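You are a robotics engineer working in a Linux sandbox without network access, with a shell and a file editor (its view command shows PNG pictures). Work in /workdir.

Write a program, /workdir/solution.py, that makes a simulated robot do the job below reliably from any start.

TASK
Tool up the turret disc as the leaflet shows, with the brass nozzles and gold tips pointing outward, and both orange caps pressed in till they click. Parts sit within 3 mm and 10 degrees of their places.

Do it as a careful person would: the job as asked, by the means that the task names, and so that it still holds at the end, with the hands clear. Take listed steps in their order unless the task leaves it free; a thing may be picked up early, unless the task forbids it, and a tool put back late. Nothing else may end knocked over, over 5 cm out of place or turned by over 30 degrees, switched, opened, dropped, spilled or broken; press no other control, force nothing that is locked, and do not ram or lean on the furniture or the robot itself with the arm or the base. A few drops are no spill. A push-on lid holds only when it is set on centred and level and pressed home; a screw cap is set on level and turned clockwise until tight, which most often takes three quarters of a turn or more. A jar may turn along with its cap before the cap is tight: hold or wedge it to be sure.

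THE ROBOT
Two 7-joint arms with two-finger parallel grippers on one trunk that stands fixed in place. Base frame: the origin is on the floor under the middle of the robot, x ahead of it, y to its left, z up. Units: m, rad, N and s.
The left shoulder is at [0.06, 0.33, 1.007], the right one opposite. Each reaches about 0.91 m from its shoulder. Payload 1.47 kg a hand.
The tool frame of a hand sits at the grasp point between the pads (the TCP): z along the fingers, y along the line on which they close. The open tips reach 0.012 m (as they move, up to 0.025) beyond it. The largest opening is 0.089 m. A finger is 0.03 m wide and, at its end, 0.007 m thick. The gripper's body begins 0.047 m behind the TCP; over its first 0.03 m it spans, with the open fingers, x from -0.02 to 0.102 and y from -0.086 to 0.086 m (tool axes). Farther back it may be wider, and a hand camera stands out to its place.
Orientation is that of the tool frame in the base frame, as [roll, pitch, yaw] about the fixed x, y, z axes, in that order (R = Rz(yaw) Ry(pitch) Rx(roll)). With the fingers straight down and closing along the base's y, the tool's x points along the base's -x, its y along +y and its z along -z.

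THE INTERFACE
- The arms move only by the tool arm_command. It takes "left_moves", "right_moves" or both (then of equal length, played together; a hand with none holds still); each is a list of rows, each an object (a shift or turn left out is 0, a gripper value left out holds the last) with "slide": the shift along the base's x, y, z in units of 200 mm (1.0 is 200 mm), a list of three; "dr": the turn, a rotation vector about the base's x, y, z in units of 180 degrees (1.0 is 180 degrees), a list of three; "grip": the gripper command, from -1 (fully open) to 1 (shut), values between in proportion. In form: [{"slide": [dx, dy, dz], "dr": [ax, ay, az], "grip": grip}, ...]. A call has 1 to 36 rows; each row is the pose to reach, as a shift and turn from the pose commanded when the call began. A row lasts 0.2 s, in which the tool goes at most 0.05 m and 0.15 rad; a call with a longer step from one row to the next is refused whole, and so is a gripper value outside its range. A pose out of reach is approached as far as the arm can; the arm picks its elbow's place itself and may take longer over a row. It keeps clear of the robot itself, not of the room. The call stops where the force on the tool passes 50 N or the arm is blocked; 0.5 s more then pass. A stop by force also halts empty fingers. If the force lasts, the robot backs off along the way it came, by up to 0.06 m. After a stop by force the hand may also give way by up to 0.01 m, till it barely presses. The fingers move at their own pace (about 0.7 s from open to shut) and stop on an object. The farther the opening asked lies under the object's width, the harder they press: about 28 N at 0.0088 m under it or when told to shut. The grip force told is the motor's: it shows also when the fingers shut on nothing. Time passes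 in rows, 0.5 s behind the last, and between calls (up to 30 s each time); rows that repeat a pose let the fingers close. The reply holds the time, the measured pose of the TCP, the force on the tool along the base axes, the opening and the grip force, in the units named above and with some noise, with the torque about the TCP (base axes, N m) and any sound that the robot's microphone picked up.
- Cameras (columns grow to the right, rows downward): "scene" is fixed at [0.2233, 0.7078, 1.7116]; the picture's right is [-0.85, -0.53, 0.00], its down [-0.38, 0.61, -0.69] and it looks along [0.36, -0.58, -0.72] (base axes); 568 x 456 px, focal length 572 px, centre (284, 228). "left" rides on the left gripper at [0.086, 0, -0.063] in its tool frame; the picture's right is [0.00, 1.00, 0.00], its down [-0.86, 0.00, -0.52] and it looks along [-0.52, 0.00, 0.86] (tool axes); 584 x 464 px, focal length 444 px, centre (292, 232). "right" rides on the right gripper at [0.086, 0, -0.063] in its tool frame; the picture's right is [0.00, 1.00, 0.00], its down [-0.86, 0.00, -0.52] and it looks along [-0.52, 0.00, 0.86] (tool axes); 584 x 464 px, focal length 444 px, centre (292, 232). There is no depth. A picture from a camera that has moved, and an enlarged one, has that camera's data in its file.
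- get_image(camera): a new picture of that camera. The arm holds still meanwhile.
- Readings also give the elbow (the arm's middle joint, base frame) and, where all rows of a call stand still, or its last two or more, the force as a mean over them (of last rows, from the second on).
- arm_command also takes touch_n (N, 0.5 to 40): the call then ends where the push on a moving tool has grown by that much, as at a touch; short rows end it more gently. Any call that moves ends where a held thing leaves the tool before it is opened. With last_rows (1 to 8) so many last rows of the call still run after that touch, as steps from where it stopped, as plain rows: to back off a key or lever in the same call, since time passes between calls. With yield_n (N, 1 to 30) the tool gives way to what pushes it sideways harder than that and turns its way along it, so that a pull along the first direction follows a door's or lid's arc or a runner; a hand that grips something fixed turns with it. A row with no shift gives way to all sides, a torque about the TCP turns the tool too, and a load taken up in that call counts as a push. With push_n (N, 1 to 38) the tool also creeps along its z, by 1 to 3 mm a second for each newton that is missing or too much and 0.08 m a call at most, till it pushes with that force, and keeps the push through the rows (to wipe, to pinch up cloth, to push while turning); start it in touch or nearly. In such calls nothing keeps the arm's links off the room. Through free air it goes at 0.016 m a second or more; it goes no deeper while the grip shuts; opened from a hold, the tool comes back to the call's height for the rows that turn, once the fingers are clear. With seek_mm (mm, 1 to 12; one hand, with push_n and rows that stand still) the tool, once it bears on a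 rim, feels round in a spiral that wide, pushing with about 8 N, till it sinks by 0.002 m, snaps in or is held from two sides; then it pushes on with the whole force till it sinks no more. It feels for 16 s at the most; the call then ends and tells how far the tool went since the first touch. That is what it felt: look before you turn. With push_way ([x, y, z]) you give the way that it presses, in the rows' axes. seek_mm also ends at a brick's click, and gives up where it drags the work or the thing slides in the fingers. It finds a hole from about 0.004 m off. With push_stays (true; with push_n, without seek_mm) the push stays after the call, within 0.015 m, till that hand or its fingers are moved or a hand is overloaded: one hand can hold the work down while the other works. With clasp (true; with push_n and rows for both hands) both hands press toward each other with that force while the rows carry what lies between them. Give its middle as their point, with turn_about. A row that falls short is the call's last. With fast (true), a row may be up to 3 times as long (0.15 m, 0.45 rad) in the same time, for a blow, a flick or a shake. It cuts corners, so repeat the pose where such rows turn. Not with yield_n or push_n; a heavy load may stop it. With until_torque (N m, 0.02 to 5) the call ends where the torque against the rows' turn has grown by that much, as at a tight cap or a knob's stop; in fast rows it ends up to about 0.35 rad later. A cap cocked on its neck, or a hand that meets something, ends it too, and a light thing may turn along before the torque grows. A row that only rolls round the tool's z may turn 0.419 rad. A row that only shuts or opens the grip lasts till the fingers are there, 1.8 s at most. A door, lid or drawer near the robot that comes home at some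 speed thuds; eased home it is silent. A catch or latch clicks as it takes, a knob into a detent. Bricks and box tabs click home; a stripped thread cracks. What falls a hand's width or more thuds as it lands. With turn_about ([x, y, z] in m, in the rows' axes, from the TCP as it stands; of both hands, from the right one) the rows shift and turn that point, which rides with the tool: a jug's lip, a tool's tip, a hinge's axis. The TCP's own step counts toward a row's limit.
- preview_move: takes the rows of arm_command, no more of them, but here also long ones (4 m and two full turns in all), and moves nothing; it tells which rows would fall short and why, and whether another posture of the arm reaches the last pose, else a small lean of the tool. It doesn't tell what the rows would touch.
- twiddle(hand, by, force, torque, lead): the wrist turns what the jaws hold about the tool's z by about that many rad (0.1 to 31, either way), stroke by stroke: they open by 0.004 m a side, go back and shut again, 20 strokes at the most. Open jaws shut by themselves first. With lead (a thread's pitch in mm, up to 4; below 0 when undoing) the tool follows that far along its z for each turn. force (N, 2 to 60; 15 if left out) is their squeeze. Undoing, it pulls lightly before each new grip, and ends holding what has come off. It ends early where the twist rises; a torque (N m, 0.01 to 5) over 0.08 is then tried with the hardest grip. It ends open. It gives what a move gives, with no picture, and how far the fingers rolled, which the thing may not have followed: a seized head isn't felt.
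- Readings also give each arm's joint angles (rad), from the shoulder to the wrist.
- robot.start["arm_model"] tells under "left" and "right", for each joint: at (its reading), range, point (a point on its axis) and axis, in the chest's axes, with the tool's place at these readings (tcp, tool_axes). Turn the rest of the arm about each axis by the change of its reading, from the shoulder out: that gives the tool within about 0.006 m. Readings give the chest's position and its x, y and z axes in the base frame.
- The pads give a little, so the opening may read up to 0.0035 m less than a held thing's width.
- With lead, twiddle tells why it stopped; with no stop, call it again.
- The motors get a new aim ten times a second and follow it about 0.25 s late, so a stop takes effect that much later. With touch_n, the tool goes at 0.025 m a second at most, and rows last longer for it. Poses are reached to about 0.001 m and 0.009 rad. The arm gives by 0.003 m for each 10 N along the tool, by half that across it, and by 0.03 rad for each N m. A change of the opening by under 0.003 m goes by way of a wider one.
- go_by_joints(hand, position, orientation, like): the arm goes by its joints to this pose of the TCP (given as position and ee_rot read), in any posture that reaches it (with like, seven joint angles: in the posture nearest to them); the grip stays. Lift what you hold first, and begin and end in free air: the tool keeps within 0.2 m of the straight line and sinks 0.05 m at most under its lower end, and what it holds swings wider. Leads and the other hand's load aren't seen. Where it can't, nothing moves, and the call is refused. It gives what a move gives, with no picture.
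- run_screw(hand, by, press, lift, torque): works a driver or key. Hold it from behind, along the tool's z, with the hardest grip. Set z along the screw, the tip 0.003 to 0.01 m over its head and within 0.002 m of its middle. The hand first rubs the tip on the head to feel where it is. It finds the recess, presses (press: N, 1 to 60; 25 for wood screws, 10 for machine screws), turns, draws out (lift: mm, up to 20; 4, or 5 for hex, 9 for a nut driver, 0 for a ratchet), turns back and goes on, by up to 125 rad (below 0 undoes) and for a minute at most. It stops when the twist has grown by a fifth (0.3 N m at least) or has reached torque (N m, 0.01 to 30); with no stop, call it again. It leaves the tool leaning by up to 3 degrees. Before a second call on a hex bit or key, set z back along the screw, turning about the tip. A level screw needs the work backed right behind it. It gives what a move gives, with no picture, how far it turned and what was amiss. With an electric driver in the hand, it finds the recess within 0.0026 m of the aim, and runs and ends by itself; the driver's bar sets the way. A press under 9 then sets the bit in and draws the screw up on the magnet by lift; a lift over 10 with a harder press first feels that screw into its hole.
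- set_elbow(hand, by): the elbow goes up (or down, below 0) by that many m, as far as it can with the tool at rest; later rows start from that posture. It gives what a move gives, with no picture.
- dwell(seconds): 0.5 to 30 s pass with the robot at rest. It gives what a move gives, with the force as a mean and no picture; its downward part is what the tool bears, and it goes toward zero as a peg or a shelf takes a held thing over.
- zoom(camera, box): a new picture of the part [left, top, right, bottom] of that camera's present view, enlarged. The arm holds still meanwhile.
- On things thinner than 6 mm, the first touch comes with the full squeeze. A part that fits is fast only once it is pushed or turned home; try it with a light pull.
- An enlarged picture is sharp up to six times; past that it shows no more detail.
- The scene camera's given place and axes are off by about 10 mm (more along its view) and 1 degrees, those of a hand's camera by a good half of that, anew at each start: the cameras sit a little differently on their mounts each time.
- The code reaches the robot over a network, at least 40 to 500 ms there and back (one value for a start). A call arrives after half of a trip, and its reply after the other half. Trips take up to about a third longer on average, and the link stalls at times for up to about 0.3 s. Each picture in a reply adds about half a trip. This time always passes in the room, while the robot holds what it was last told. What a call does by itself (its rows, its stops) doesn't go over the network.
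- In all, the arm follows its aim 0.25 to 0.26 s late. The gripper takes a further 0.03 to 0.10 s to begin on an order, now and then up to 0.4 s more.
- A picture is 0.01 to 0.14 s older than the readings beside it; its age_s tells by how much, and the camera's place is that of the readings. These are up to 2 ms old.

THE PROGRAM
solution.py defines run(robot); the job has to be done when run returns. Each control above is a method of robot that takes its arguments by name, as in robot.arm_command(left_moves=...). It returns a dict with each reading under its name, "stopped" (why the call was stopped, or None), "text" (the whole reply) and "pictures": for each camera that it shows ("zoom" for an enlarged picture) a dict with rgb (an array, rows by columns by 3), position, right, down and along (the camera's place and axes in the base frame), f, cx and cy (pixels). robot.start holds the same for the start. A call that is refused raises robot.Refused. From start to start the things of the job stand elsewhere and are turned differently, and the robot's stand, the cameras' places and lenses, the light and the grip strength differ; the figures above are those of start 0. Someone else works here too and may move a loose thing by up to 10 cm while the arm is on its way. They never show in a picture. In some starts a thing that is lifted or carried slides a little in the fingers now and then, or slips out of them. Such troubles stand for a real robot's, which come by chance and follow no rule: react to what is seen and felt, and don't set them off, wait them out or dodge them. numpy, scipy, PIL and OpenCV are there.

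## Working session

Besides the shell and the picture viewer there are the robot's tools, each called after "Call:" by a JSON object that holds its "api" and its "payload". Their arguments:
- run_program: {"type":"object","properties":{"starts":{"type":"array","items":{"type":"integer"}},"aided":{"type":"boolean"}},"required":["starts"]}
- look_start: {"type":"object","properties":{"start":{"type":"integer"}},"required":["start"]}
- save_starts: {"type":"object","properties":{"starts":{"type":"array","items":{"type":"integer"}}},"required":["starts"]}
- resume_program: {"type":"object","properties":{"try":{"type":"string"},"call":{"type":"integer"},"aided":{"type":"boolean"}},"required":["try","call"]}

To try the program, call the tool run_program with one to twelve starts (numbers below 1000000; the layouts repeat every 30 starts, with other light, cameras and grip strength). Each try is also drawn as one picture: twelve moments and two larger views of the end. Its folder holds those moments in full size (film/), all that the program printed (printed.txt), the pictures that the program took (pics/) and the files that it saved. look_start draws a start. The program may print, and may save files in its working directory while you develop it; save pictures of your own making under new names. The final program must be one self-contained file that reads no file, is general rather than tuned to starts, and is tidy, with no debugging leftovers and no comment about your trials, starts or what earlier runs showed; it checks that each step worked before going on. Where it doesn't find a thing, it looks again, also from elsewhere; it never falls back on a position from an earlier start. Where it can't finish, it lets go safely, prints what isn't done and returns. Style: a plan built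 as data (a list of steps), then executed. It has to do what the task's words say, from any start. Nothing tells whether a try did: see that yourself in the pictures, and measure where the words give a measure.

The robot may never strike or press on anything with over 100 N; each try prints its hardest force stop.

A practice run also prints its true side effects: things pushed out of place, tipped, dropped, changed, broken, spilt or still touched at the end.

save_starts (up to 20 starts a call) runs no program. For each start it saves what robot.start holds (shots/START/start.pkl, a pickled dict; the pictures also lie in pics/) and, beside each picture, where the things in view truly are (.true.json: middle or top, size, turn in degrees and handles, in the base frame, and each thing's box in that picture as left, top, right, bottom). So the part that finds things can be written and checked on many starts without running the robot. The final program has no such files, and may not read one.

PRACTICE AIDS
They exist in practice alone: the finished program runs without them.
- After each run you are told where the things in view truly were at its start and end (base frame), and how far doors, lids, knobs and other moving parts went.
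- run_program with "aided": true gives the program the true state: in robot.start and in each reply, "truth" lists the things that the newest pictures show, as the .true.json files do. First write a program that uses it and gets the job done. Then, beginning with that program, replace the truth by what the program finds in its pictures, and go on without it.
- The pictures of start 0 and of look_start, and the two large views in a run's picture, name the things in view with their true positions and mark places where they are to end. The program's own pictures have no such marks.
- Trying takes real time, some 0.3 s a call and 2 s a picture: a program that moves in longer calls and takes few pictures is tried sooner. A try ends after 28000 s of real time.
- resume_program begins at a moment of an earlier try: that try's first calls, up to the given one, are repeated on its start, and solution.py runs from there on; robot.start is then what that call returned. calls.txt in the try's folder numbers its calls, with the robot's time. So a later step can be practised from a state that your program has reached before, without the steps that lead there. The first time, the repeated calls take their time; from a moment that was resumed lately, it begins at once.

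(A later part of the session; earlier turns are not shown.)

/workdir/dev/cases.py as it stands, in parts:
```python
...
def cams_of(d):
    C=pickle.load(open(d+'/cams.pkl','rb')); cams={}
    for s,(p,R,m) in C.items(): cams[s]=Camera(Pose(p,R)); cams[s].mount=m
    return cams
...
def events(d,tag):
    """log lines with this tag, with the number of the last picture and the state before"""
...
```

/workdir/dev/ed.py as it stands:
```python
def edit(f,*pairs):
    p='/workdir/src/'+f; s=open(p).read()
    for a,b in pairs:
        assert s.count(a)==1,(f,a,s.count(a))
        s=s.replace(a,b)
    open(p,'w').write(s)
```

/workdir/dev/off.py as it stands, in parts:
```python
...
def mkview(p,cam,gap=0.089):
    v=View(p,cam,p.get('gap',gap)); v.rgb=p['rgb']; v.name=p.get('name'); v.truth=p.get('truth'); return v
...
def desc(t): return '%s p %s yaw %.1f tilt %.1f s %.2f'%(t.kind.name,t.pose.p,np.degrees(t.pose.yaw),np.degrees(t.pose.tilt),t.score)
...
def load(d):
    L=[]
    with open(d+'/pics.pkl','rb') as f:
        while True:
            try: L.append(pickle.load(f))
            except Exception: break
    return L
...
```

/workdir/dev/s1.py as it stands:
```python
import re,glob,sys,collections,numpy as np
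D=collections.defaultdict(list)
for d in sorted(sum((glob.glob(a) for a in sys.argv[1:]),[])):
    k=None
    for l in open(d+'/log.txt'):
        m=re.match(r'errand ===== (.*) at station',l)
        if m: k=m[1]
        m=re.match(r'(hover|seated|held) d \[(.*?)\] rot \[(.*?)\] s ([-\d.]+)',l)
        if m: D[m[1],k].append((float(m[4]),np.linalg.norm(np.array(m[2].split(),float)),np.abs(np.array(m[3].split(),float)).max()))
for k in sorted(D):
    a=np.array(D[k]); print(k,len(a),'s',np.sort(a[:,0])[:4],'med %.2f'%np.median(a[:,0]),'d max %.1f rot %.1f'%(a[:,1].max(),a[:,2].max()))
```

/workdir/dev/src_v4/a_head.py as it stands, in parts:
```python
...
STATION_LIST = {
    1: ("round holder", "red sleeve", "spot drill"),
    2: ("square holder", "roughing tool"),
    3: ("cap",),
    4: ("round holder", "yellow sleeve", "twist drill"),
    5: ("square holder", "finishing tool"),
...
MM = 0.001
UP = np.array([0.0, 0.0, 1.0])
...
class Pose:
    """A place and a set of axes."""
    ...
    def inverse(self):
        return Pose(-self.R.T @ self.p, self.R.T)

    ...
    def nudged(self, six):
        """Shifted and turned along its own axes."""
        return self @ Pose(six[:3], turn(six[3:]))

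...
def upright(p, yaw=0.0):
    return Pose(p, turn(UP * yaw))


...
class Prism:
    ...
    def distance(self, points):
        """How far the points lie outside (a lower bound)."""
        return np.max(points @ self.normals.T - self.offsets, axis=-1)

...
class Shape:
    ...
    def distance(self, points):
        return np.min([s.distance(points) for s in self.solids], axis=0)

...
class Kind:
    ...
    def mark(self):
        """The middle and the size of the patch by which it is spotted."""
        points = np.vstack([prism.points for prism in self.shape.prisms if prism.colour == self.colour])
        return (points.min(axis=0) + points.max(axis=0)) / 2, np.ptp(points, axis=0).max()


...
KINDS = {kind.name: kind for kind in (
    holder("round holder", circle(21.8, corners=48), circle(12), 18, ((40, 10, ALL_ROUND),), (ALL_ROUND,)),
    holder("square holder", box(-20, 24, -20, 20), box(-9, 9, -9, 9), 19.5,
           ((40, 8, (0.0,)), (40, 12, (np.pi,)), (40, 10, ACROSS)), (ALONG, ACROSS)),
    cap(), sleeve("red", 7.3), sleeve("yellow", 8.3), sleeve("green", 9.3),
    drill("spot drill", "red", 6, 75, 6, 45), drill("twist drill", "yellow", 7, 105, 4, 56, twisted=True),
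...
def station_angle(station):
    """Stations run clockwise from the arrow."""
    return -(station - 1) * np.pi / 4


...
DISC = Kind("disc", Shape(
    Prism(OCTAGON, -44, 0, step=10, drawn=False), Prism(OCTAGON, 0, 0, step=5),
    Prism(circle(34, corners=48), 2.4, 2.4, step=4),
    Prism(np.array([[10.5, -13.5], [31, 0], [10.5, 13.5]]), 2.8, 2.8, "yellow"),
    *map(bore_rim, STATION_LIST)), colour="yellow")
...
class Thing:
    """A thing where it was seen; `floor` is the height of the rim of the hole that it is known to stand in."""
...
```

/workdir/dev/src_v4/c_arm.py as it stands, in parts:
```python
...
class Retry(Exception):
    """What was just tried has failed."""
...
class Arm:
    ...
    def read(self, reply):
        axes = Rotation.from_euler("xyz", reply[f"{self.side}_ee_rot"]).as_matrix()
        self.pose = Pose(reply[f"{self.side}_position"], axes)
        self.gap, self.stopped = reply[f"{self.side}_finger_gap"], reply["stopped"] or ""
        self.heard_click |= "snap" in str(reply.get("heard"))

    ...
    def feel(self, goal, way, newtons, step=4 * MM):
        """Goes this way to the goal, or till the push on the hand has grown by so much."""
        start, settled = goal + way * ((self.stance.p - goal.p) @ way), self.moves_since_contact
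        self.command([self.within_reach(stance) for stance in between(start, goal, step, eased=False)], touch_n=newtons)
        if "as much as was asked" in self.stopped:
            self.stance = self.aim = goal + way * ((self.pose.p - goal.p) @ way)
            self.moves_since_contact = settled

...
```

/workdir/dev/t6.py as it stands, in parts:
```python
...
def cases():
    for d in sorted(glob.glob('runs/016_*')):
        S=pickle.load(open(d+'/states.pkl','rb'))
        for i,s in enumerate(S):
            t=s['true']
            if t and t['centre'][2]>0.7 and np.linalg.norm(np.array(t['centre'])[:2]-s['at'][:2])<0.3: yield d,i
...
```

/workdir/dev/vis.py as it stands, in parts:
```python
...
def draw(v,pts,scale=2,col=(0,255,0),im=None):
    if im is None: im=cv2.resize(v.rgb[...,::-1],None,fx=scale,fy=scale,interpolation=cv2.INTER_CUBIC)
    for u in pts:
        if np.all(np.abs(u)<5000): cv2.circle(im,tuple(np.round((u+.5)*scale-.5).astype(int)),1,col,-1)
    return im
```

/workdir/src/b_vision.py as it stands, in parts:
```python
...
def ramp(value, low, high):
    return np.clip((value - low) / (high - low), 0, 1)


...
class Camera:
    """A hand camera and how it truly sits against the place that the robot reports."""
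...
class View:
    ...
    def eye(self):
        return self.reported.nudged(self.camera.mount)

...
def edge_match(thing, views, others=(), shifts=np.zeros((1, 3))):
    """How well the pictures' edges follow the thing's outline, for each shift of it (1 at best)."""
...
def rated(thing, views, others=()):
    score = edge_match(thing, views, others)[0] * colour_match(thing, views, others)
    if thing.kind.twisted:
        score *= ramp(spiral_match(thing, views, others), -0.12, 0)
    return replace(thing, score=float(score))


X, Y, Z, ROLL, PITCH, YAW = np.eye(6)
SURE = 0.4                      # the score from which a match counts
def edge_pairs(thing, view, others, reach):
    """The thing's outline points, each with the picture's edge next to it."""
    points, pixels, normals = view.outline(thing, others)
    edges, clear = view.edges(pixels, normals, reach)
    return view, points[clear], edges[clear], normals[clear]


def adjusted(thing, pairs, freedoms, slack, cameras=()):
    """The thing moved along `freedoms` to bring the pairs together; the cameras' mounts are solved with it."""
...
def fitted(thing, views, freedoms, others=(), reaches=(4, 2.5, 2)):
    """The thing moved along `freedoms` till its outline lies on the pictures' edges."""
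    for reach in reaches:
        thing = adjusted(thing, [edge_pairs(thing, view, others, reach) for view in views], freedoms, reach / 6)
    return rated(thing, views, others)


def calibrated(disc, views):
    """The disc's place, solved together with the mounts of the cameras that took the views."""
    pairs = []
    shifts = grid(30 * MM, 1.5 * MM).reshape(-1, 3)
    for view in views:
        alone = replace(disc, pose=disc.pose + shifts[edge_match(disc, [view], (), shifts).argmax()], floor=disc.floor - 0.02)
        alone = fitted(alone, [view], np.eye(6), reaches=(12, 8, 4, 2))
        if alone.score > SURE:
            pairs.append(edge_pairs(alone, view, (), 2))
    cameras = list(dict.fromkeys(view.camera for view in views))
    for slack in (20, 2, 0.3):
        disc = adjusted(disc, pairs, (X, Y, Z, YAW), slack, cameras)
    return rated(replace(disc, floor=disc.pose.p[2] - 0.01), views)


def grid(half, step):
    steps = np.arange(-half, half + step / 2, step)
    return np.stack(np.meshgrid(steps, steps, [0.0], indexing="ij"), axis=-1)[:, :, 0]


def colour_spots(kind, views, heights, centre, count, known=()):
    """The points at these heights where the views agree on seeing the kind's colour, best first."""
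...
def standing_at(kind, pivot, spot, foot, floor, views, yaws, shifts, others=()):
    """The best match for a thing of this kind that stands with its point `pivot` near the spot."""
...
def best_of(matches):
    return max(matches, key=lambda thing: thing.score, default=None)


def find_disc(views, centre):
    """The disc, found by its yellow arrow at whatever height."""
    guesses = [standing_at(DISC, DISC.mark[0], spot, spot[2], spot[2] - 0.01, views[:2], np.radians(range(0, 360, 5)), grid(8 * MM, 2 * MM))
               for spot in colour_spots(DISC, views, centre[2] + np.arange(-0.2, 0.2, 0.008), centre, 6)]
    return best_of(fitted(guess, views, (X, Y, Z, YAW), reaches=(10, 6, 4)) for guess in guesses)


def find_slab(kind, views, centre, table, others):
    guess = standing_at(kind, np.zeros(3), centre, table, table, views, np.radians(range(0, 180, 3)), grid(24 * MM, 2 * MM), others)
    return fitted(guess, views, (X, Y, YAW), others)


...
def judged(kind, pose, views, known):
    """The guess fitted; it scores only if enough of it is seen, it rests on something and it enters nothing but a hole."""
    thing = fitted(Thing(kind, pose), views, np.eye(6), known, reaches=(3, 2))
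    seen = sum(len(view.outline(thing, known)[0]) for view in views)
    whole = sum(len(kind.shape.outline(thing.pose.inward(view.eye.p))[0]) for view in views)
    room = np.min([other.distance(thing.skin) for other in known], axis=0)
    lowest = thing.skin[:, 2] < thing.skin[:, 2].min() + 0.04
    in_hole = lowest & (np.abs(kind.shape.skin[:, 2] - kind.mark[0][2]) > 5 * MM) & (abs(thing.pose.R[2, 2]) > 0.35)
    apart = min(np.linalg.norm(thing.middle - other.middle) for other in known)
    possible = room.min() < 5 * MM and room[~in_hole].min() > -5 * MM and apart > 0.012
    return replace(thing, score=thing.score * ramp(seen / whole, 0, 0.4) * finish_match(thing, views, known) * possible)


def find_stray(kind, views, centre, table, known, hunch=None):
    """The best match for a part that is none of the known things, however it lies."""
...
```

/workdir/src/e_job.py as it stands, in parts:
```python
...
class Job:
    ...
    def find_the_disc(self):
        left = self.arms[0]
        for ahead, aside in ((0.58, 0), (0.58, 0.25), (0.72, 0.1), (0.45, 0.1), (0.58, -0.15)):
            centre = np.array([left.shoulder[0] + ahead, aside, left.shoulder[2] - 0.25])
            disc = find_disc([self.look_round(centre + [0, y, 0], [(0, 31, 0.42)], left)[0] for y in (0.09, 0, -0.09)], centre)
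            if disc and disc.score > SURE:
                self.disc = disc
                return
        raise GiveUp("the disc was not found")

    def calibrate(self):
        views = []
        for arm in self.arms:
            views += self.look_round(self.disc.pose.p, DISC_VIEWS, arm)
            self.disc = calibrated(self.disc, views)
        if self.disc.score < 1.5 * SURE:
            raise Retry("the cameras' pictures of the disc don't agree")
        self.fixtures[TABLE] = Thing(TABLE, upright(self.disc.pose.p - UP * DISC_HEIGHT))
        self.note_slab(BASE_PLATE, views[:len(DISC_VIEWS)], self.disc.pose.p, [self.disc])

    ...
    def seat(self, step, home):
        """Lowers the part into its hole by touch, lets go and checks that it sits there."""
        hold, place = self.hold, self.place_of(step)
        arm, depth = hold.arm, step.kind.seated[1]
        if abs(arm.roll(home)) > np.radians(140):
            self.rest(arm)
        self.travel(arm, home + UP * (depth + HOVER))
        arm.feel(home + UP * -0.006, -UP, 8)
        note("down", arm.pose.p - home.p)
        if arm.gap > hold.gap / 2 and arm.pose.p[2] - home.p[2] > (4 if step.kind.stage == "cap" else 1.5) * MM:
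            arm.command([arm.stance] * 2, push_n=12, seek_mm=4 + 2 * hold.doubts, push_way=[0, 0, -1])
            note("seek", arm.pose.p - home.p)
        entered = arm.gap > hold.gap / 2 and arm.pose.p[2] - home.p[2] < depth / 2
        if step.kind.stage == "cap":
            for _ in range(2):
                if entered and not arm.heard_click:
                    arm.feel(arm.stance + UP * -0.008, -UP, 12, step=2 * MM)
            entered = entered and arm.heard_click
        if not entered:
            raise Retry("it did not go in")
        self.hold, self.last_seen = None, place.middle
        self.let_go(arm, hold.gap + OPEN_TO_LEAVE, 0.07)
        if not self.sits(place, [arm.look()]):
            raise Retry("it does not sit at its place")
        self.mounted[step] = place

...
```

View /tmp/v.png

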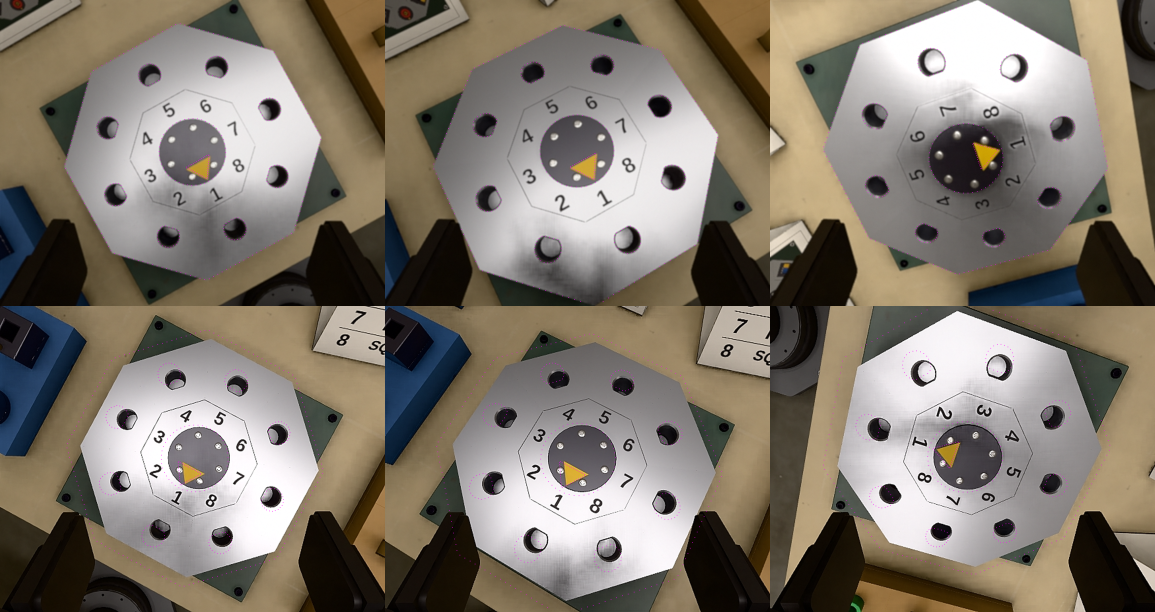

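```bash
cd /workdir; cat > /tmp/p.py <<'EOF'
exec(open('/workdir/dev/ed.py').read())
edit('b_vision.py',
('''    pairs = []
    shifts = grid(30 * MM, 1.5 * MM).reshape(-1, 3)
    for view in views:
        alone = replace(disc, pose=disc.pose + shifts[edge_match(disc, [view], (), shifts).argmax()], floor=disc.floor - 0.02)
''','''    pairs = []
    for view in views:
        layers = [(grid(36 * MM, 1.5 * MM).reshape(-1, 3) + UP * depth) @ view.eye.R.T for depth in np.arange(-48, 49, 8) * MM]
        best = np.argmax([edge_match(disc, [view], (), shifts) for shifts in layers])
        alone = Thing(DISC, disc.pose + np.vstack(layers)[best])
'''))
edit('e_job.py',
('''            for _ in range(2):
                if entered and not arm.heard_click:
                    arm.feel(arm.stance + UP * -0.008, -UP, 12, step=2 * MM)
''','''            for newtons in (16, 22, 28):
                if entered and not arm.heard_click:
                    arm.feel(arm.stance + UP * -0.011, -UP, newtons, step=2 * MM)
'''),
('''        if self.disc.score < 1.5 * SURE:
            raise Retry("the cameras' pictures of the disc don't agree")
''','''        if min(rated(self.disc, [view]).score for view in views) < SURE:
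            raise Retry("the cameras' pictures of the disc don't agree")
'''))
EOF
python /tmp/p.py; cat > dev/c6.py <<'EOF'
exec(open('/workdir/dev/cases.py').read())
def job(d):
    L=load(d)[:13]; C=pickle.load(open(d+'/cams.pkl','rb')); rng=np.random.default_rng(int(d[-2:])); out=[]
    for trial in range(2):
        cams={s:Camera(Pose(p,R)) for s,(p,R,m) in C.items()}
        V=[mkview(p,cams[p['side']]) for p in L]
        if trial:
            for s in cams:
                err=np.r_[rng.choice([-1,1],3)*[.014,.014,.030],rng.choice([-1,1],3)*np.radians(1.3)]
                for v in V:
                    if v.camera is cams[s]: v.reported=v.reported.nudged(C[s][2])@Pose().nudged(err).inverse()
        t=time.time()
        disc=find_disc(V[:3],np.array([0.64,0,0.757])); s0=disc.score
        for n in (8,13): disc=calibrated(disc,V[3:n])
        out.append('%s %d first %.2f %s min %.2f t %.0f'%(d[-2:],trial,s0,desc(disc),min(rated(disc,[v]).score for v in V[3:]),time.time()-t))
    return '\n'.join(out)
if __name__=='__main__':
    with mp.Pool(2) as P: print('\n'.join(P.map(job,sorted(glob.glob('runs/026_*')),1)))
EOF
time OMP_NUM_THREADS=1 python dev/c6.py
```

```text
42 0 first 0.84 disc p [ 0.6606 -0.0003  0.7959] yaw -179.5 tilt 0.0 s 0.83 min 0.70 t 22
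42 1 first 0.37 disc p [ 0.6606 -0.0003  0.7959] yaw -179.5 tilt 0.0 s 0.83 min 0.70 t 18
43 0 first 0.80 disc p [0.6597 0.     0.7956] yaw -179.7 tilt 0.0 s 0.85 min 0.71 t 22
43 1 first 0.43 disc p [0.6597 0.     0.7956] yaw -179.7 tilt 0.0 s 0.85 min 0.71 t 20
44 0 first 0.87 disc p [ 0.6602 -0.0002  0.7958] yaw 180.0 tilt 0.0 s 0.83 min 0.71 t 21
44 1 first 0.05 disc p [ 0.668  -0.2138  0.7682] yaw 109.5 tilt 0.0 s -0.00 min -0.04 t 11
45 0 first 0.84 disc p [ 0.6595 -0.0002  0.7955] yaw -179.8 tilt 0.0 s 0.85 min 0.74 t 21
45 1 first 0.74 disc p [ 0.6595 -0.0002  0.7955] yaw -179.8 tilt 0.0 s 0.85 min 0.74 t 19
46 0 first 0.84 disc p [ 0.6594 -0.0001  0.7958] yaw 179.4 tilt 0.0 s 0.83 min 0.63 t 22
46 1 first 0.38 disc p [ 0.6594 -0.0001  0.7958] yaw 179.4 tilt 0.0 s 0.83 min 0.63 t 23
47 0 first 0.50 disc p [0.6602 0.0001 0.7958] yaw 180.0 tilt 0.0 s 0.84 min 0.69 t 20
47 1 first 0.77 disc p [ 0.6602 -0.0001  0.7959] yaw 180.0 tilt 0.0 s 0.84 min 0.67 t 17
48 0 first 0.90 disc p [0.6596 0.0001 0.7957] yaw -179.9 tilt 0.0 s 0.85 min 0.72 t 21
48 1 first 0.53 disc p [ 0.6599 -0.0006  0.7958] yaw -179.9 tilt 0.0 s 0.84 min 0.74 t 19
49 0 first 0.89 disc p [ 0.6606 -0.0002  0.7956] yaw -179.8 tilt 0.0 s 0.83 min 0.68 t 22
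49 1 first 0.04 disc p [ 0.6527 -0.2272  0.8458] yaw 89.6 tilt 0.0 s 0.00 min -0.03 t 9
60 0 first 0.90 disc p [ 0.6602 -0.0001  0.7957] yaw 179.5 tilt 0.0 s 0.85 min 0.80 t 21
60 1 first 0.60 disc p [ 0.6602 -0.0001  0.7958] yaw 179.5 tilt 0.0 s 0.85 min 0.80 t 17
61 0 first 0.84 disc p [0.6597 0.     0.7955] yaw 179.6 tilt 0.0 s 0.85 min 0.74 t 22
61 1 first 0.39 disc p [0.6597 0.     0.7955] yaw 179.6 tilt 0.0 s 0.85 min 0.74 t 13
62 0 first 0.88 disc p [ 0.6604 -0.0012  0.7957] yaw -180.0 tilt 0.0 s 0.82 min 0.67 t 20
62 1 first 0.58 disc p [ 0.6604 -0.0012  0.7957] yaw -180.0 tilt 0.0 s 0.82 min 0.67 t 16
63 0 first 0.89 disc p [ 0.6599 -0.0002  0.7955] yaw -179.6 tilt 0.0 s 0.86 min 0.65 t 19
63 1 first 0.84 disc p [ 0.6599 -0.0002  0.7955] yaw -179.6 tilt 0.0 s 0.86 min 0.66 t 19
real	4m1.673s
user	7m17.677s
sys	0m34.505s
```

```bash
cd /workdir; for s in 43 60; do echo == $s; grep -v "^loose\|^slab\|^  #" runs/026_start$s/log.txt | awk '/^EXC/{f=1} f{print} /^seated/{f=0}' | cut -c1-170; done; python dev/s1.py 'runs/026_*' | grep -v hover; grep -h "^seek" runs/026_*/log.txt runs/025_*/log.txt | wc -l
```

```text
== 43
EXC Retry the right arm did not get there (stopped in row 8 (right hand): the held thing left the tool; the commanded pose is now the measured one)
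stray [ 619.7 -393.8  779.6] yellow sleeve p [ 0.5827 -0.3931  0.7769] yaw 66.2 tilt 72.6 s 0.73 TRUE [0.5 0.5 1.7] -107.0 71 (66 73)
stray close yellow sleeve p [ 0.6243 -0.4294  0.7953] yaw 25.8 tilt 110.9 s 0.41 TRUE [-15.6  14.3  -4.9] -107.0 71 (26 111)
errand ===== yellow sleeve at station 4 right [ 0.6243 -0.4294  0.7953] tilt 111 head -35 lean 20 glean -105 spare 12 gcost 0.3 w 21.6
hover d [-0.3  1.1  0.7] rot [0. 0. 0.] s 0.33 TRUE [-15.2  13.2  -5.5] -107.0 71 (26 111)
short 0.0 0.0
EXC Retry the fingers did not close on it
stray [ 619.7 -418.3  779.6] yellow sleeve p [ 0.7593 -0.377   0.8348] yaw 60.1 tilt 88.5 s 0.04 TRUE [-147.2  -35.1  -51.3] -107.0 71 (60 89)
stray [ 619.7 -600.   779.6] yellow sleeve p [ 0.5998 -0.4199  0.802 ] yaw -84.9 tilt 150.6 s 0.36 TRUE [-5.   7.2 -2.3] -107.0 71 (-85 151)
stray close yellow sleeve p [ 0.5857 -0.3951  0.767 ] yaw 42.7 tilt 58.1 s 0.43 TRUE [-1.2  1.2  7.5] -107.0 71 (43 58)
errand ===== yellow sleeve at station 4 right [ 0.5857 -0.3951  0.767 ] tilt 58 head -42 lean 17 glean 75 spare 22 gcost 1.8 w 28.0
hover d [ 0.7 -0.9 -0.3] rot [0. 0. 0.] s 0.39 TRUE [-2.   2.1  7.8] -107.0 71 (43 58)
held d [ 0.  -8.2  7.7] rot [ -4.8  75.2 122.3] s 0.71 TRUE [ 0.8 -0.2 -0.5] 51.0 38 (-40 38)
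errand ===== yellow sleeve at station 4 left [0.593  0.0217 1.0597] tilt 109 head -3 lean 44 glean 120 spare 22 gcost 0.9 w 21.7
hover d [ 0.5 -0.5  0. ] rot [0. 0. 0.] s 0.46 TRUE [-1.1  0.6  1.2] 136.0 109 (-111 109)
held d [-0.7  0.6 -0.4] rot [-2.7  6.2 -2. ] s 0.77 TRUE [-0.2 -0.8  1.1] 21.0 84 (-143 83)
errand ===== yellow sleeve at station 4 right [ 0.621  -0.0167  1.0526] tilt 65 head -9 lean 60 glean 20 spare 22 gcost 0.2 w 28.1
hover d [0.7 0.6 0.3] rot [0. 0. 0.] s 0.84 TRUE [ 0.2  0.3 -0.4] -11.0 66 (-154 65)
held d [ 2.7  0.5 -0.4] rot [  57.  -122.9  103.1] s 0.67 TRUE [-0.2  0.4  0.1] -14.0 53 (27 52)
down [1.3 0.2 0.5]
seated d [-0.1 -0.3  0.1] rot [0. 0. 0.] s 0.94 TRUE [ 0.1 -0.7  0.4] -4.0 0 (45 0)
== 60
EXC Retry the left arm did not get there (stopped in row 6 (left hand): the held thing left the tool; the commanded pose is now the measured one)
errand ===== square holder at station 2 left [0.6827 0.2402 0.7477] tilt 0 head -2 lean 15 glean 15 spare 22 gcost 0.0 w 40.0
hover d [ 0.   0.1 -0. ] rot [0. 0. 0.] s 0.75 TRUE [-0.7 -0.3  0.3] 179.0 0 (178 0)
down [ 0.2 -1.  -0.3]
seated d [-0.5 -0.2  0. ] rot [ 0.   0.  -0.5] s 0.81 TRUE [-0.2 -0.3  0.2] 134.0 0 (134 0)
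EXC Retry the left arm did not get there (stopped in row 1 (left hand): the held thing left the tool; the commanded pose is now the measured one)
errand ===== cap at station 7 left [0.801  0.3545 0.7477] tilt 0 head 10 lean 20 glean 20 spare 22 gcost 0.2 w 21.6
hover d [-0.1  0.1  0. ] rot [0. 0. 0.] s 0.87 TRUE [0.  0.3 0.2] -176.0 0 (0 0)
down [ 1.2 -0.8  1.2]
seated d [ 0.8  0.1 -0.1] rot [0. 0. 0.] s 0.90 TRUE [-0.2  0.1  0.4] 154.0 0 (-91 0)
EXC Retry the right arm did not get there (stopped in row 22 (right hand): the held thing left the tool; the commanded pose is now the measured one)
stray [710.2  17.9 779.7] yellow sleeve p [ 0.7301 -0.1658  0.7496] yaw 3.4 tilt 81.6 s 0.71 TRUE [1.4 1.3 0.8] -6.0 81 (3 82)
stray close yellow sleeve p [ 0.7316 -0.165   0.7494] yaw 160.8 tilt 81.7 s 0.74 TRUE [-0.   0.5  1. ] -6.0 81 (161 82)
errand ===== yellow sleeve at station 4 right [ 0.7316 -0.165   0.7494] tilt 82 head 80 lean 9 glean -75 spare 22 gcost 0.7 w 21.7
hover d [ 0.2 -0.   0. ] rot [0. 0. 0.] s 0.70 TRUE [-0.2  0.5  1. ] -6.0 81 (161 82)
held d [ 0.  -0.5  1.4] rot [ -0.3  76.  158.7] s 0.75 TRUE [ 1.  -0.  -0.5] -158.0 27 (129 26)
errand ===== yellow sleeve at station 4 left [0.6205 0.0164 1.0481] tilt 32 head -55 lean 46 glean 20 spare 22 gcost 0.2 w 27.9
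hover d [ 0.1 -0.2  0.1] rot [0. 0. 0.] s 0.90 TRUE [-0.1 -1.  -0.4] -167.0 33 (125 32)
held d [ 0.4 -1.2 -1. ] rot [ 53.6 117.5  99. ] s 0.59 TRUE [-0.1 -0.9  1.2] -109.0 53 (-25 52)
down [ 0.1 -0.1 -0. ]
seated d [ 0.2 -0.1 -0. ] rot [0. 0. 0.] s 0.92 TRUE [-0.6  0.2  0.3] -90.0 0 (44 0)
('held', 'cap') 1 s [0.64] med 0.64 d max 1.2 rot 90.8
('held', 'yellow sleeve') 5 s [0.59 0.67 0.71 0.75] med 0.71 d max 11.2 rot 158.7
('seated', 'cap') 24 s [0.87 0.87 0.87 0.88] med 0.89 d max 1.4 rot 0.0
('seated', 'chamfering tool') 216 s [0.37 0.37 0.45 0.5 ] med 0.71 d max 3.1 rot 4.5
('seated', 'finishing tool') 12 s [0.78 0.82 0.84 0.85] med 0.85 d max 1.5 rot 0.7
('seated', 'green sleeve') 12 s [0.59 0.89 0.91 0.91] med 0.92 d max 2.4 rot 0.0
('seated', 'reamer') 12 s [0.47 0.49 0.52 0.53] med 0.56 d max 1.5 rot 0.0
('seated', 'red sleeve') 12 s [0.93 0.93 0.94 0.94] med 0.94 d max 1.2 rot 0.0
('seated', 'roughing tool') 12 s [0.46 0.52 0.57 0.58] med 0.62 d max 1.3 rot 2.6
('seated', 'round holder') 36 s [0.75 0.76 0.77 0.77] med 0.79 d max 1.5 rot 5.0
('seated', 'spot drill') 12 s [0.39 0.46 0.47 0.48] med 0.52 d max 1.1 rot 0.0
('seated', 'square holder') 36 s [0.72 0.77 0.77 0.79] med 0.85 d max 0.9 rot 2.0
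('seated', 'twist drill') 12 s [0.5  0.5  0.52 0.52] med 0.56 d max 1.0 rot 0.0
('seated', 'yellow sleeve') 12 s [0.92 0.93 0.93 0.94] med 0.94 d max 1.1 rot 0.0
73
```

```bash
cd /workdir; cat > /tmp/a.py <<'EOF'
exec(open('/workdir/dev/cases.py').read())
d='runs/026_start43'; L=load(d); cams=cams_of(d); E=list(events(d,'stray'))
(l,last,s,known)=E[0]; kind=KINDS['yellow sleeve']
W=[mkview(p,cams[p['side']]) for p in L[last-3:last+1]]; last=E[1][1]; V=[mkview(p,cams[p['side']]) for p in L[last-3:last+1]]
part=find_stray(kind,W,np.array([.6197,-.3938,.7796]),0.7396,known); print(desc(part))
t=fitted(part,V,np.eye(6),known,(3,2)); print(desc(t),desc(judged(kind,part.pose,V,known)))
room = np.min([o.distance(t.skin) for o in known], axis=0); print(room.min())
cv2.imwrite('/tmp/v.png',np.vstack([np.hstack([draw(v,[part],others=known,crop=280) for v in X]) for X in (W,V)]))
for d in ('runs/026_start44','runs/026_start49'):
    L=load(d)[:3]; C=pickle.load(open(d+'/cams.pkl','rb')); rng=np.random.default_rng(int(d[-2:]))
    cams={s:Camera(Pose(p,R)) for s,(p,R,m) in C.items()}; V=[mkview(p,cams[p['side']]) for p in L]
    err=np.r_[rng.choice([-1,1],3)*[.014,.014,.030],rng.choice([-1,1],3)*np.radians(1.3)]
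    for v in V: v.reported=v.reported.nudged(C['left'][2])@Pose().nudged(err).inverse()
    c=np.array([0.64,0,0.757]); print(err)
    for spot in colour_spots(DISC, V, c[2] + np.arange(-0.2, 0.2, 0.008), c, 6):
        g=standing_at(DISC, DISC.mark[0], spot, spot[2], spot[2] - 0.01, V[:2], np.radians(range(0, 360, 5)), grid(8 * MM, 2 * MM)); print(spot,desc(g))
EOF
OMP_NUM_THREADS=1 python /tmp/a.py
```

```text
yellow sleeve p [ 0.5826 -0.3934  0.7769] yaw 26.0 tilt 72.5 s 0.73
yellow sleeve p [ 0.5827 -0.393   0.7759] yaw 25.9 tilt 71.7 s 0.73 yellow sleeve p [ 0.5827 -0.393   0.7759] yaw 25.9 tilt 71.7 s 0.00
-0.0059400861339845325
[ 0.014  -0.014   0.03   -0.0227  0.0227 -0.0227]
[ 0.728 -0.188  0.789] disc p [ 0.7225 -0.204   0.789 ] yaw 80.0 tilt 0.0 s 0.07
[ 0.654 -0.192  0.773] disc p [ 0.665  -0.2131  0.773 ] yaw 110.0 tilt 0.0 s 0.06
[ 0.7   -0.19   0.781] disc p [ 0.6982 -0.2082  0.781 ] yaw 85.0 tilt 0.0 s 0.05
[ 0.698 -0.22   0.733] disc p [ 0.7216 -0.2362  0.733 ] yaw 150.0 tilt 0.0 s 0.05
[ 0.746 -0.22   0.733] disc p [ 0.7696 -0.2382  0.733 ] yaw 150.0 tilt 0.0 s 0.07
[ 0.61  -0.22   0.725] disc p [ 0.5976 -0.2346  0.725 ] yaw 25.0 tilt 0.0 s 0.06
[-0.014  -0.014   0.03    0.0227 -0.0227 -0.0227]
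[ 0.612 -0.008  0.845] disc p [ 0.6303 -0.004   0.845 ] yaw 180.0 tilt 0.0 s 0.24
[ 0.714 -0.22   0.789] disc p [ 0.6964 -0.2411  0.789 ] yaw 40.0 tilt 0.0 s 0.06
[ 0.672 -0.22   0.789] disc p [ 0.6944 -0.2424  0.789 ] yaw 135.0 tilt 0.0 s 0.05
[ 0.624 -0.22   0.789] disc p [ 0.633  -0.2391  0.789 ] yaw 110.0 tilt 0.0 s 0.06
[ 0.584 -0.22   0.789] disc p [ 0.5724 -0.2271  0.789 ] yaw 40.0 tilt 0.0 s 0.05
[ 0.63  -0.202  0.821] disc p [ 0.634  -0.2183  0.821 ] yaw 90.0 tilt 0.0 s 0.08
```

View /tmp/v.png

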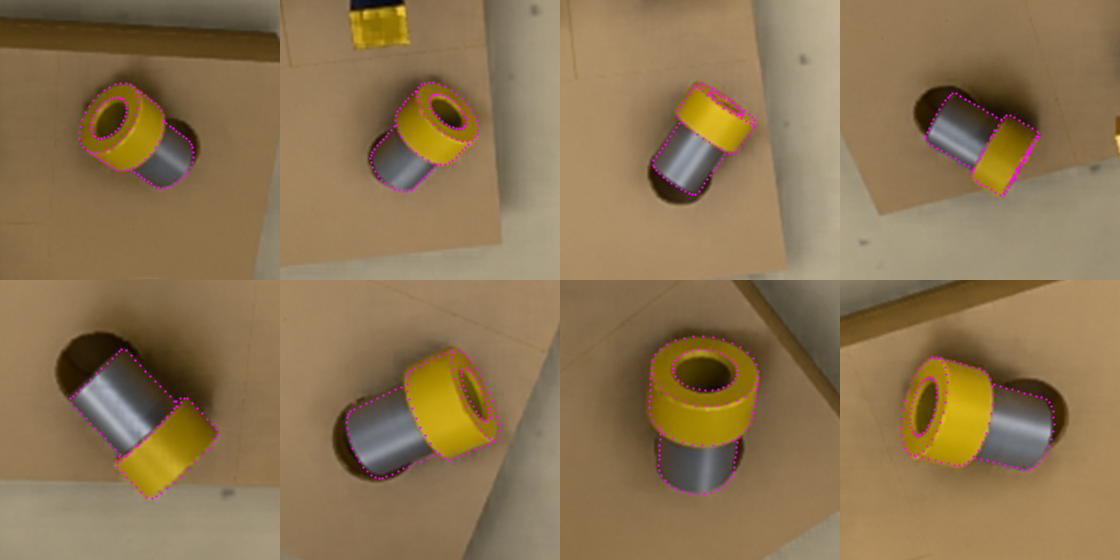

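```bash
cd /workdir; cat > /tmp/p.py <<'EOF'
exec(open('/workdir/dev/ed.py').read())
s=open('/workdir/src/b_vision.py').read()
a=s.index('def calibrated('); b=s.index('def grid(')
old_cal=s[a:b]
a=s.index('def find_disc('); b=s.index('def find_slab(')
old_fd=s[a:b]
edit('b_vision.py',(old_cal,''),
(old_fd,'''def disc_in(view, disc):
    """The disc as this view alone shows it, from a camera that may sit well off its reported place."""
    layers = [(grid(36 * MM, 1.5 * MM).reshape(-1, 3) + UP * depth) @ view.eye.R.T for depth in np.arange(-48, 49, 8) * MM]
    shift = np.vstack(layers)[np.argmax([edge_match(disc, [view], (), shifts) for shifts in layers])]
    return by_its_arrow(fitted(Thing(DISC, disc.pose + shift), [view], np.eye(6), reaches=(12, 8, 4, 2)), [view])


def by_its_arrow(disc, views):
    """Of the eight turns that give the disc the same outline, the one that puts its arrow right."""
    return best_of(rated(Thing(DISC, disc.pose @ upright([0, 0, 0], station_angle(station))), views) for station in STATION_LIST)


def find_disc(views, centre):
    """The disc, found by its yellow arrow at whatever height."""
    guesses = [standing_at(DISC, DISC.mark[0], spot, spot[2], -np.inf, views[:1], np.radians(range(0, 360, 5)), grid(8 * MM, 2 * MM))
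               for spot in colour_spots(DISC, views, centre[2] + np.arange(-0.2, 0.2, 0.008), centre, 20)]
    seen = best_of(disc_in(views[0], guess) for guess in sorted(guesses, key=lambda thing: -thing.score)[:3])
    return seen and replace(seen, pose=upright(seen.pose.p, seen.pose.yaw))


def calibrated(disc, views):
    """The disc's place, solved together with the mounts of the cameras that took the views."""
    matches = [(disc_in(view, disc), view) for view in views]
    pairs = [edge_pairs(seen, view, (), 2) for seen, view in matches if seen.score > SURE and (disc.pose.inverse() @ seen.pose).R[0, 0] > 0.9]
    cameras = list(dict.fromkeys(view.camera for view in views))
    for slack in (20, 2, 0.3):
        disc = adjusted(disc, pairs, (X, Y, Z, YAW), slack, cameras)
    return replace(disc, score=min(rated(disc, [view]).score for view in views))


'''),
('''    possible = room.min() < 5 * MM and room[~in_hole].min() > -5 * MM and apart > 0.012
''','''    possible = (room.min() < 5 * MM and apart > 0.012) * ramp(room[~in_hole].min(), -14 * MM, -5 * MM)
'''))
edit('e_job.py',('''        if min(rated(self.disc, [view]).score for view in views) < SURE:''','''        if self.disc.score < SURE:'''),
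('''for y in (0.09, 0, -0.09)], centre)''','''for y in (0, 0.09, -0.09)], centre)'''))
EOF
python /tmp/p.py; sed -i 's/disc=find_disc(V\[:3\]/disc=find_disc([V[1],V[0],V[2]]/' dev/c6.py; time OMP_NUM_THREADS=1 python dev/c6.py
```

```text
42 0 first 0.92 disc p [ 0.6606 -0.0003  0.7959] yaw -179.5 tilt 0.0 s 0.70 min 0.70 t 23
42 1 first 0.92 disc p [ 0.6606 -0.0003  0.7959] yaw -179.5 tilt 0.0 s 0.70 min 0.70 t 19
43 0 first 0.90 disc p [0.6597 0.     0.7956] yaw -179.7 tilt 0.0 s 0.71 min 0.71 t 19
43 1 first 0.90 disc p [0.6597 0.     0.7956] yaw -179.7 tilt 0.0 s 0.71 min 0.71 t 18
44 0 first 0.91 disc p [ 0.6602 -0.0002  0.7958] yaw 180.0 tilt 0.0 s 0.71 min 0.71 t 22
44 1 first 0.91 disc p [ 0.6602 -0.0002  0.7958] yaw 180.0 tilt 0.0 s 0.71 min 0.71 t 18
45 0 first 0.92 disc p [ 0.6595 -0.0002  0.7955] yaw -179.8 tilt 0.0 s 0.74 min 0.74 t 22
45 1 first 0.92 disc p [ 0.6595 -0.0002  0.7955] yaw -179.8 tilt 0.0 s 0.74 min 0.74 t 23
46 0 first 0.91 disc p [ 0.6594 -0.0001  0.7958] yaw 179.4 tilt 0.0 s 0.63 min 0.63 t 19
46 1 first 0.91 disc p [ 0.6594 -0.0001  0.7958] yaw 179.4 tilt 0.0 s 0.63 min 0.63 t 21
47 0 first 0.71 disc p [0.6602 0.0001 0.7958] yaw 180.0 tilt 0.0 s 0.69 min 0.69 t 22
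47 1 first 0.71 disc p [ 0.6602 -0.0001  0.7959] yaw 180.0 tilt 0.0 s 0.67 min 0.67 t 19
48 0 first 0.91 disc p [0.6596 0.0001 0.7957] yaw -179.9 tilt 0.0 s 0.72 min 0.72 t 20
48 1 first 0.91 disc p [ 0.6599 -0.0006  0.7958] yaw -179.9 tilt 0.0 s 0.74 min 0.74 t 23
49 0 first 0.91 disc p [ 0.6606 -0.0002  0.7956] yaw -179.8 tilt 0.0 s 0.68 min 0.68 t 21
49 1 first 0.91 disc p [ 0.6606 -0.0002  0.7956] yaw -179.8 tilt 0.0 s 0.68 min 0.68 t 18
60 0 first 0.91 disc p [ 0.6602 -0.0001  0.7957] yaw 179.5 tilt 0.0 s 0.80 min 0.80 t 24
60 1 first 0.91 disc p [ 0.6602 -0.0001  0.7958] yaw 179.5 tilt 0.0 s 0.80 min 0.80 t 24
61 0 first 0.92 disc p [0.6597 0.     0.7955] yaw 179.6 tilt 0.0 s 0.74 min 0.74 t 24
61 1 first 0.91 disc p [0.6597 0.     0.7955] yaw 179.6 tilt 0.0 s 0.74 min 0.74 t 25
62 0 first 0.92 disc p [ 0.6604 -0.0012  0.7957] yaw -180.0 tilt 0.0 s 0.67 min 0.67 t 19
62 1 first 0.92 disc p [ 0.6604 -0.0012  0.7957] yaw -180.0 tilt 0.0 s 0.67 min 0.67 t 22
63 0 first 0.91 disc p [ 0.6599 -0.0002  0.7955] yaw -179.6 tilt 0.0 s 0.65 min 0.65 t 23
63 1 first 0.91 disc p [ 0.6599 -0.0002  0.7955] yaw -179.6 tilt 0.0 s 0.65 min 0.65 t 19
real	4m31.220s
user	8m26.435s
sys	0m21.050s
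```

```bash
cd /workdir; cat > /tmp/p.py <<'EOF'
exec(open('/workdir/dev/ed.py').read())
edit('b_vision.py',('''score=min(rated(disc, [view]).score for view in views))''','''score=min(rated(disc, [view for view in views if view.camera is camera]).score for camera in cameras))'''),
('''    """The disc's place, solved together with the mounts of the cameras that took the views."""''','''    """The disc's place, solved together with the mounts of the cameras that took the views; the worse camera sets its score."""'''))
edit('e_job.py',('''        if self.disc.score < SURE:''','''        if self.disc.score < 1.25 * SURE:'''))
EOF
python /tmp/p.py; rm -rf runs/026_*/pics; for s in 42 44 45 46 47 48 49 61 62; do rm runs/026_start$s/pics.pkl; done; dev/build.sh e16 "LIMIT=14"
```

```text
(no output)
```

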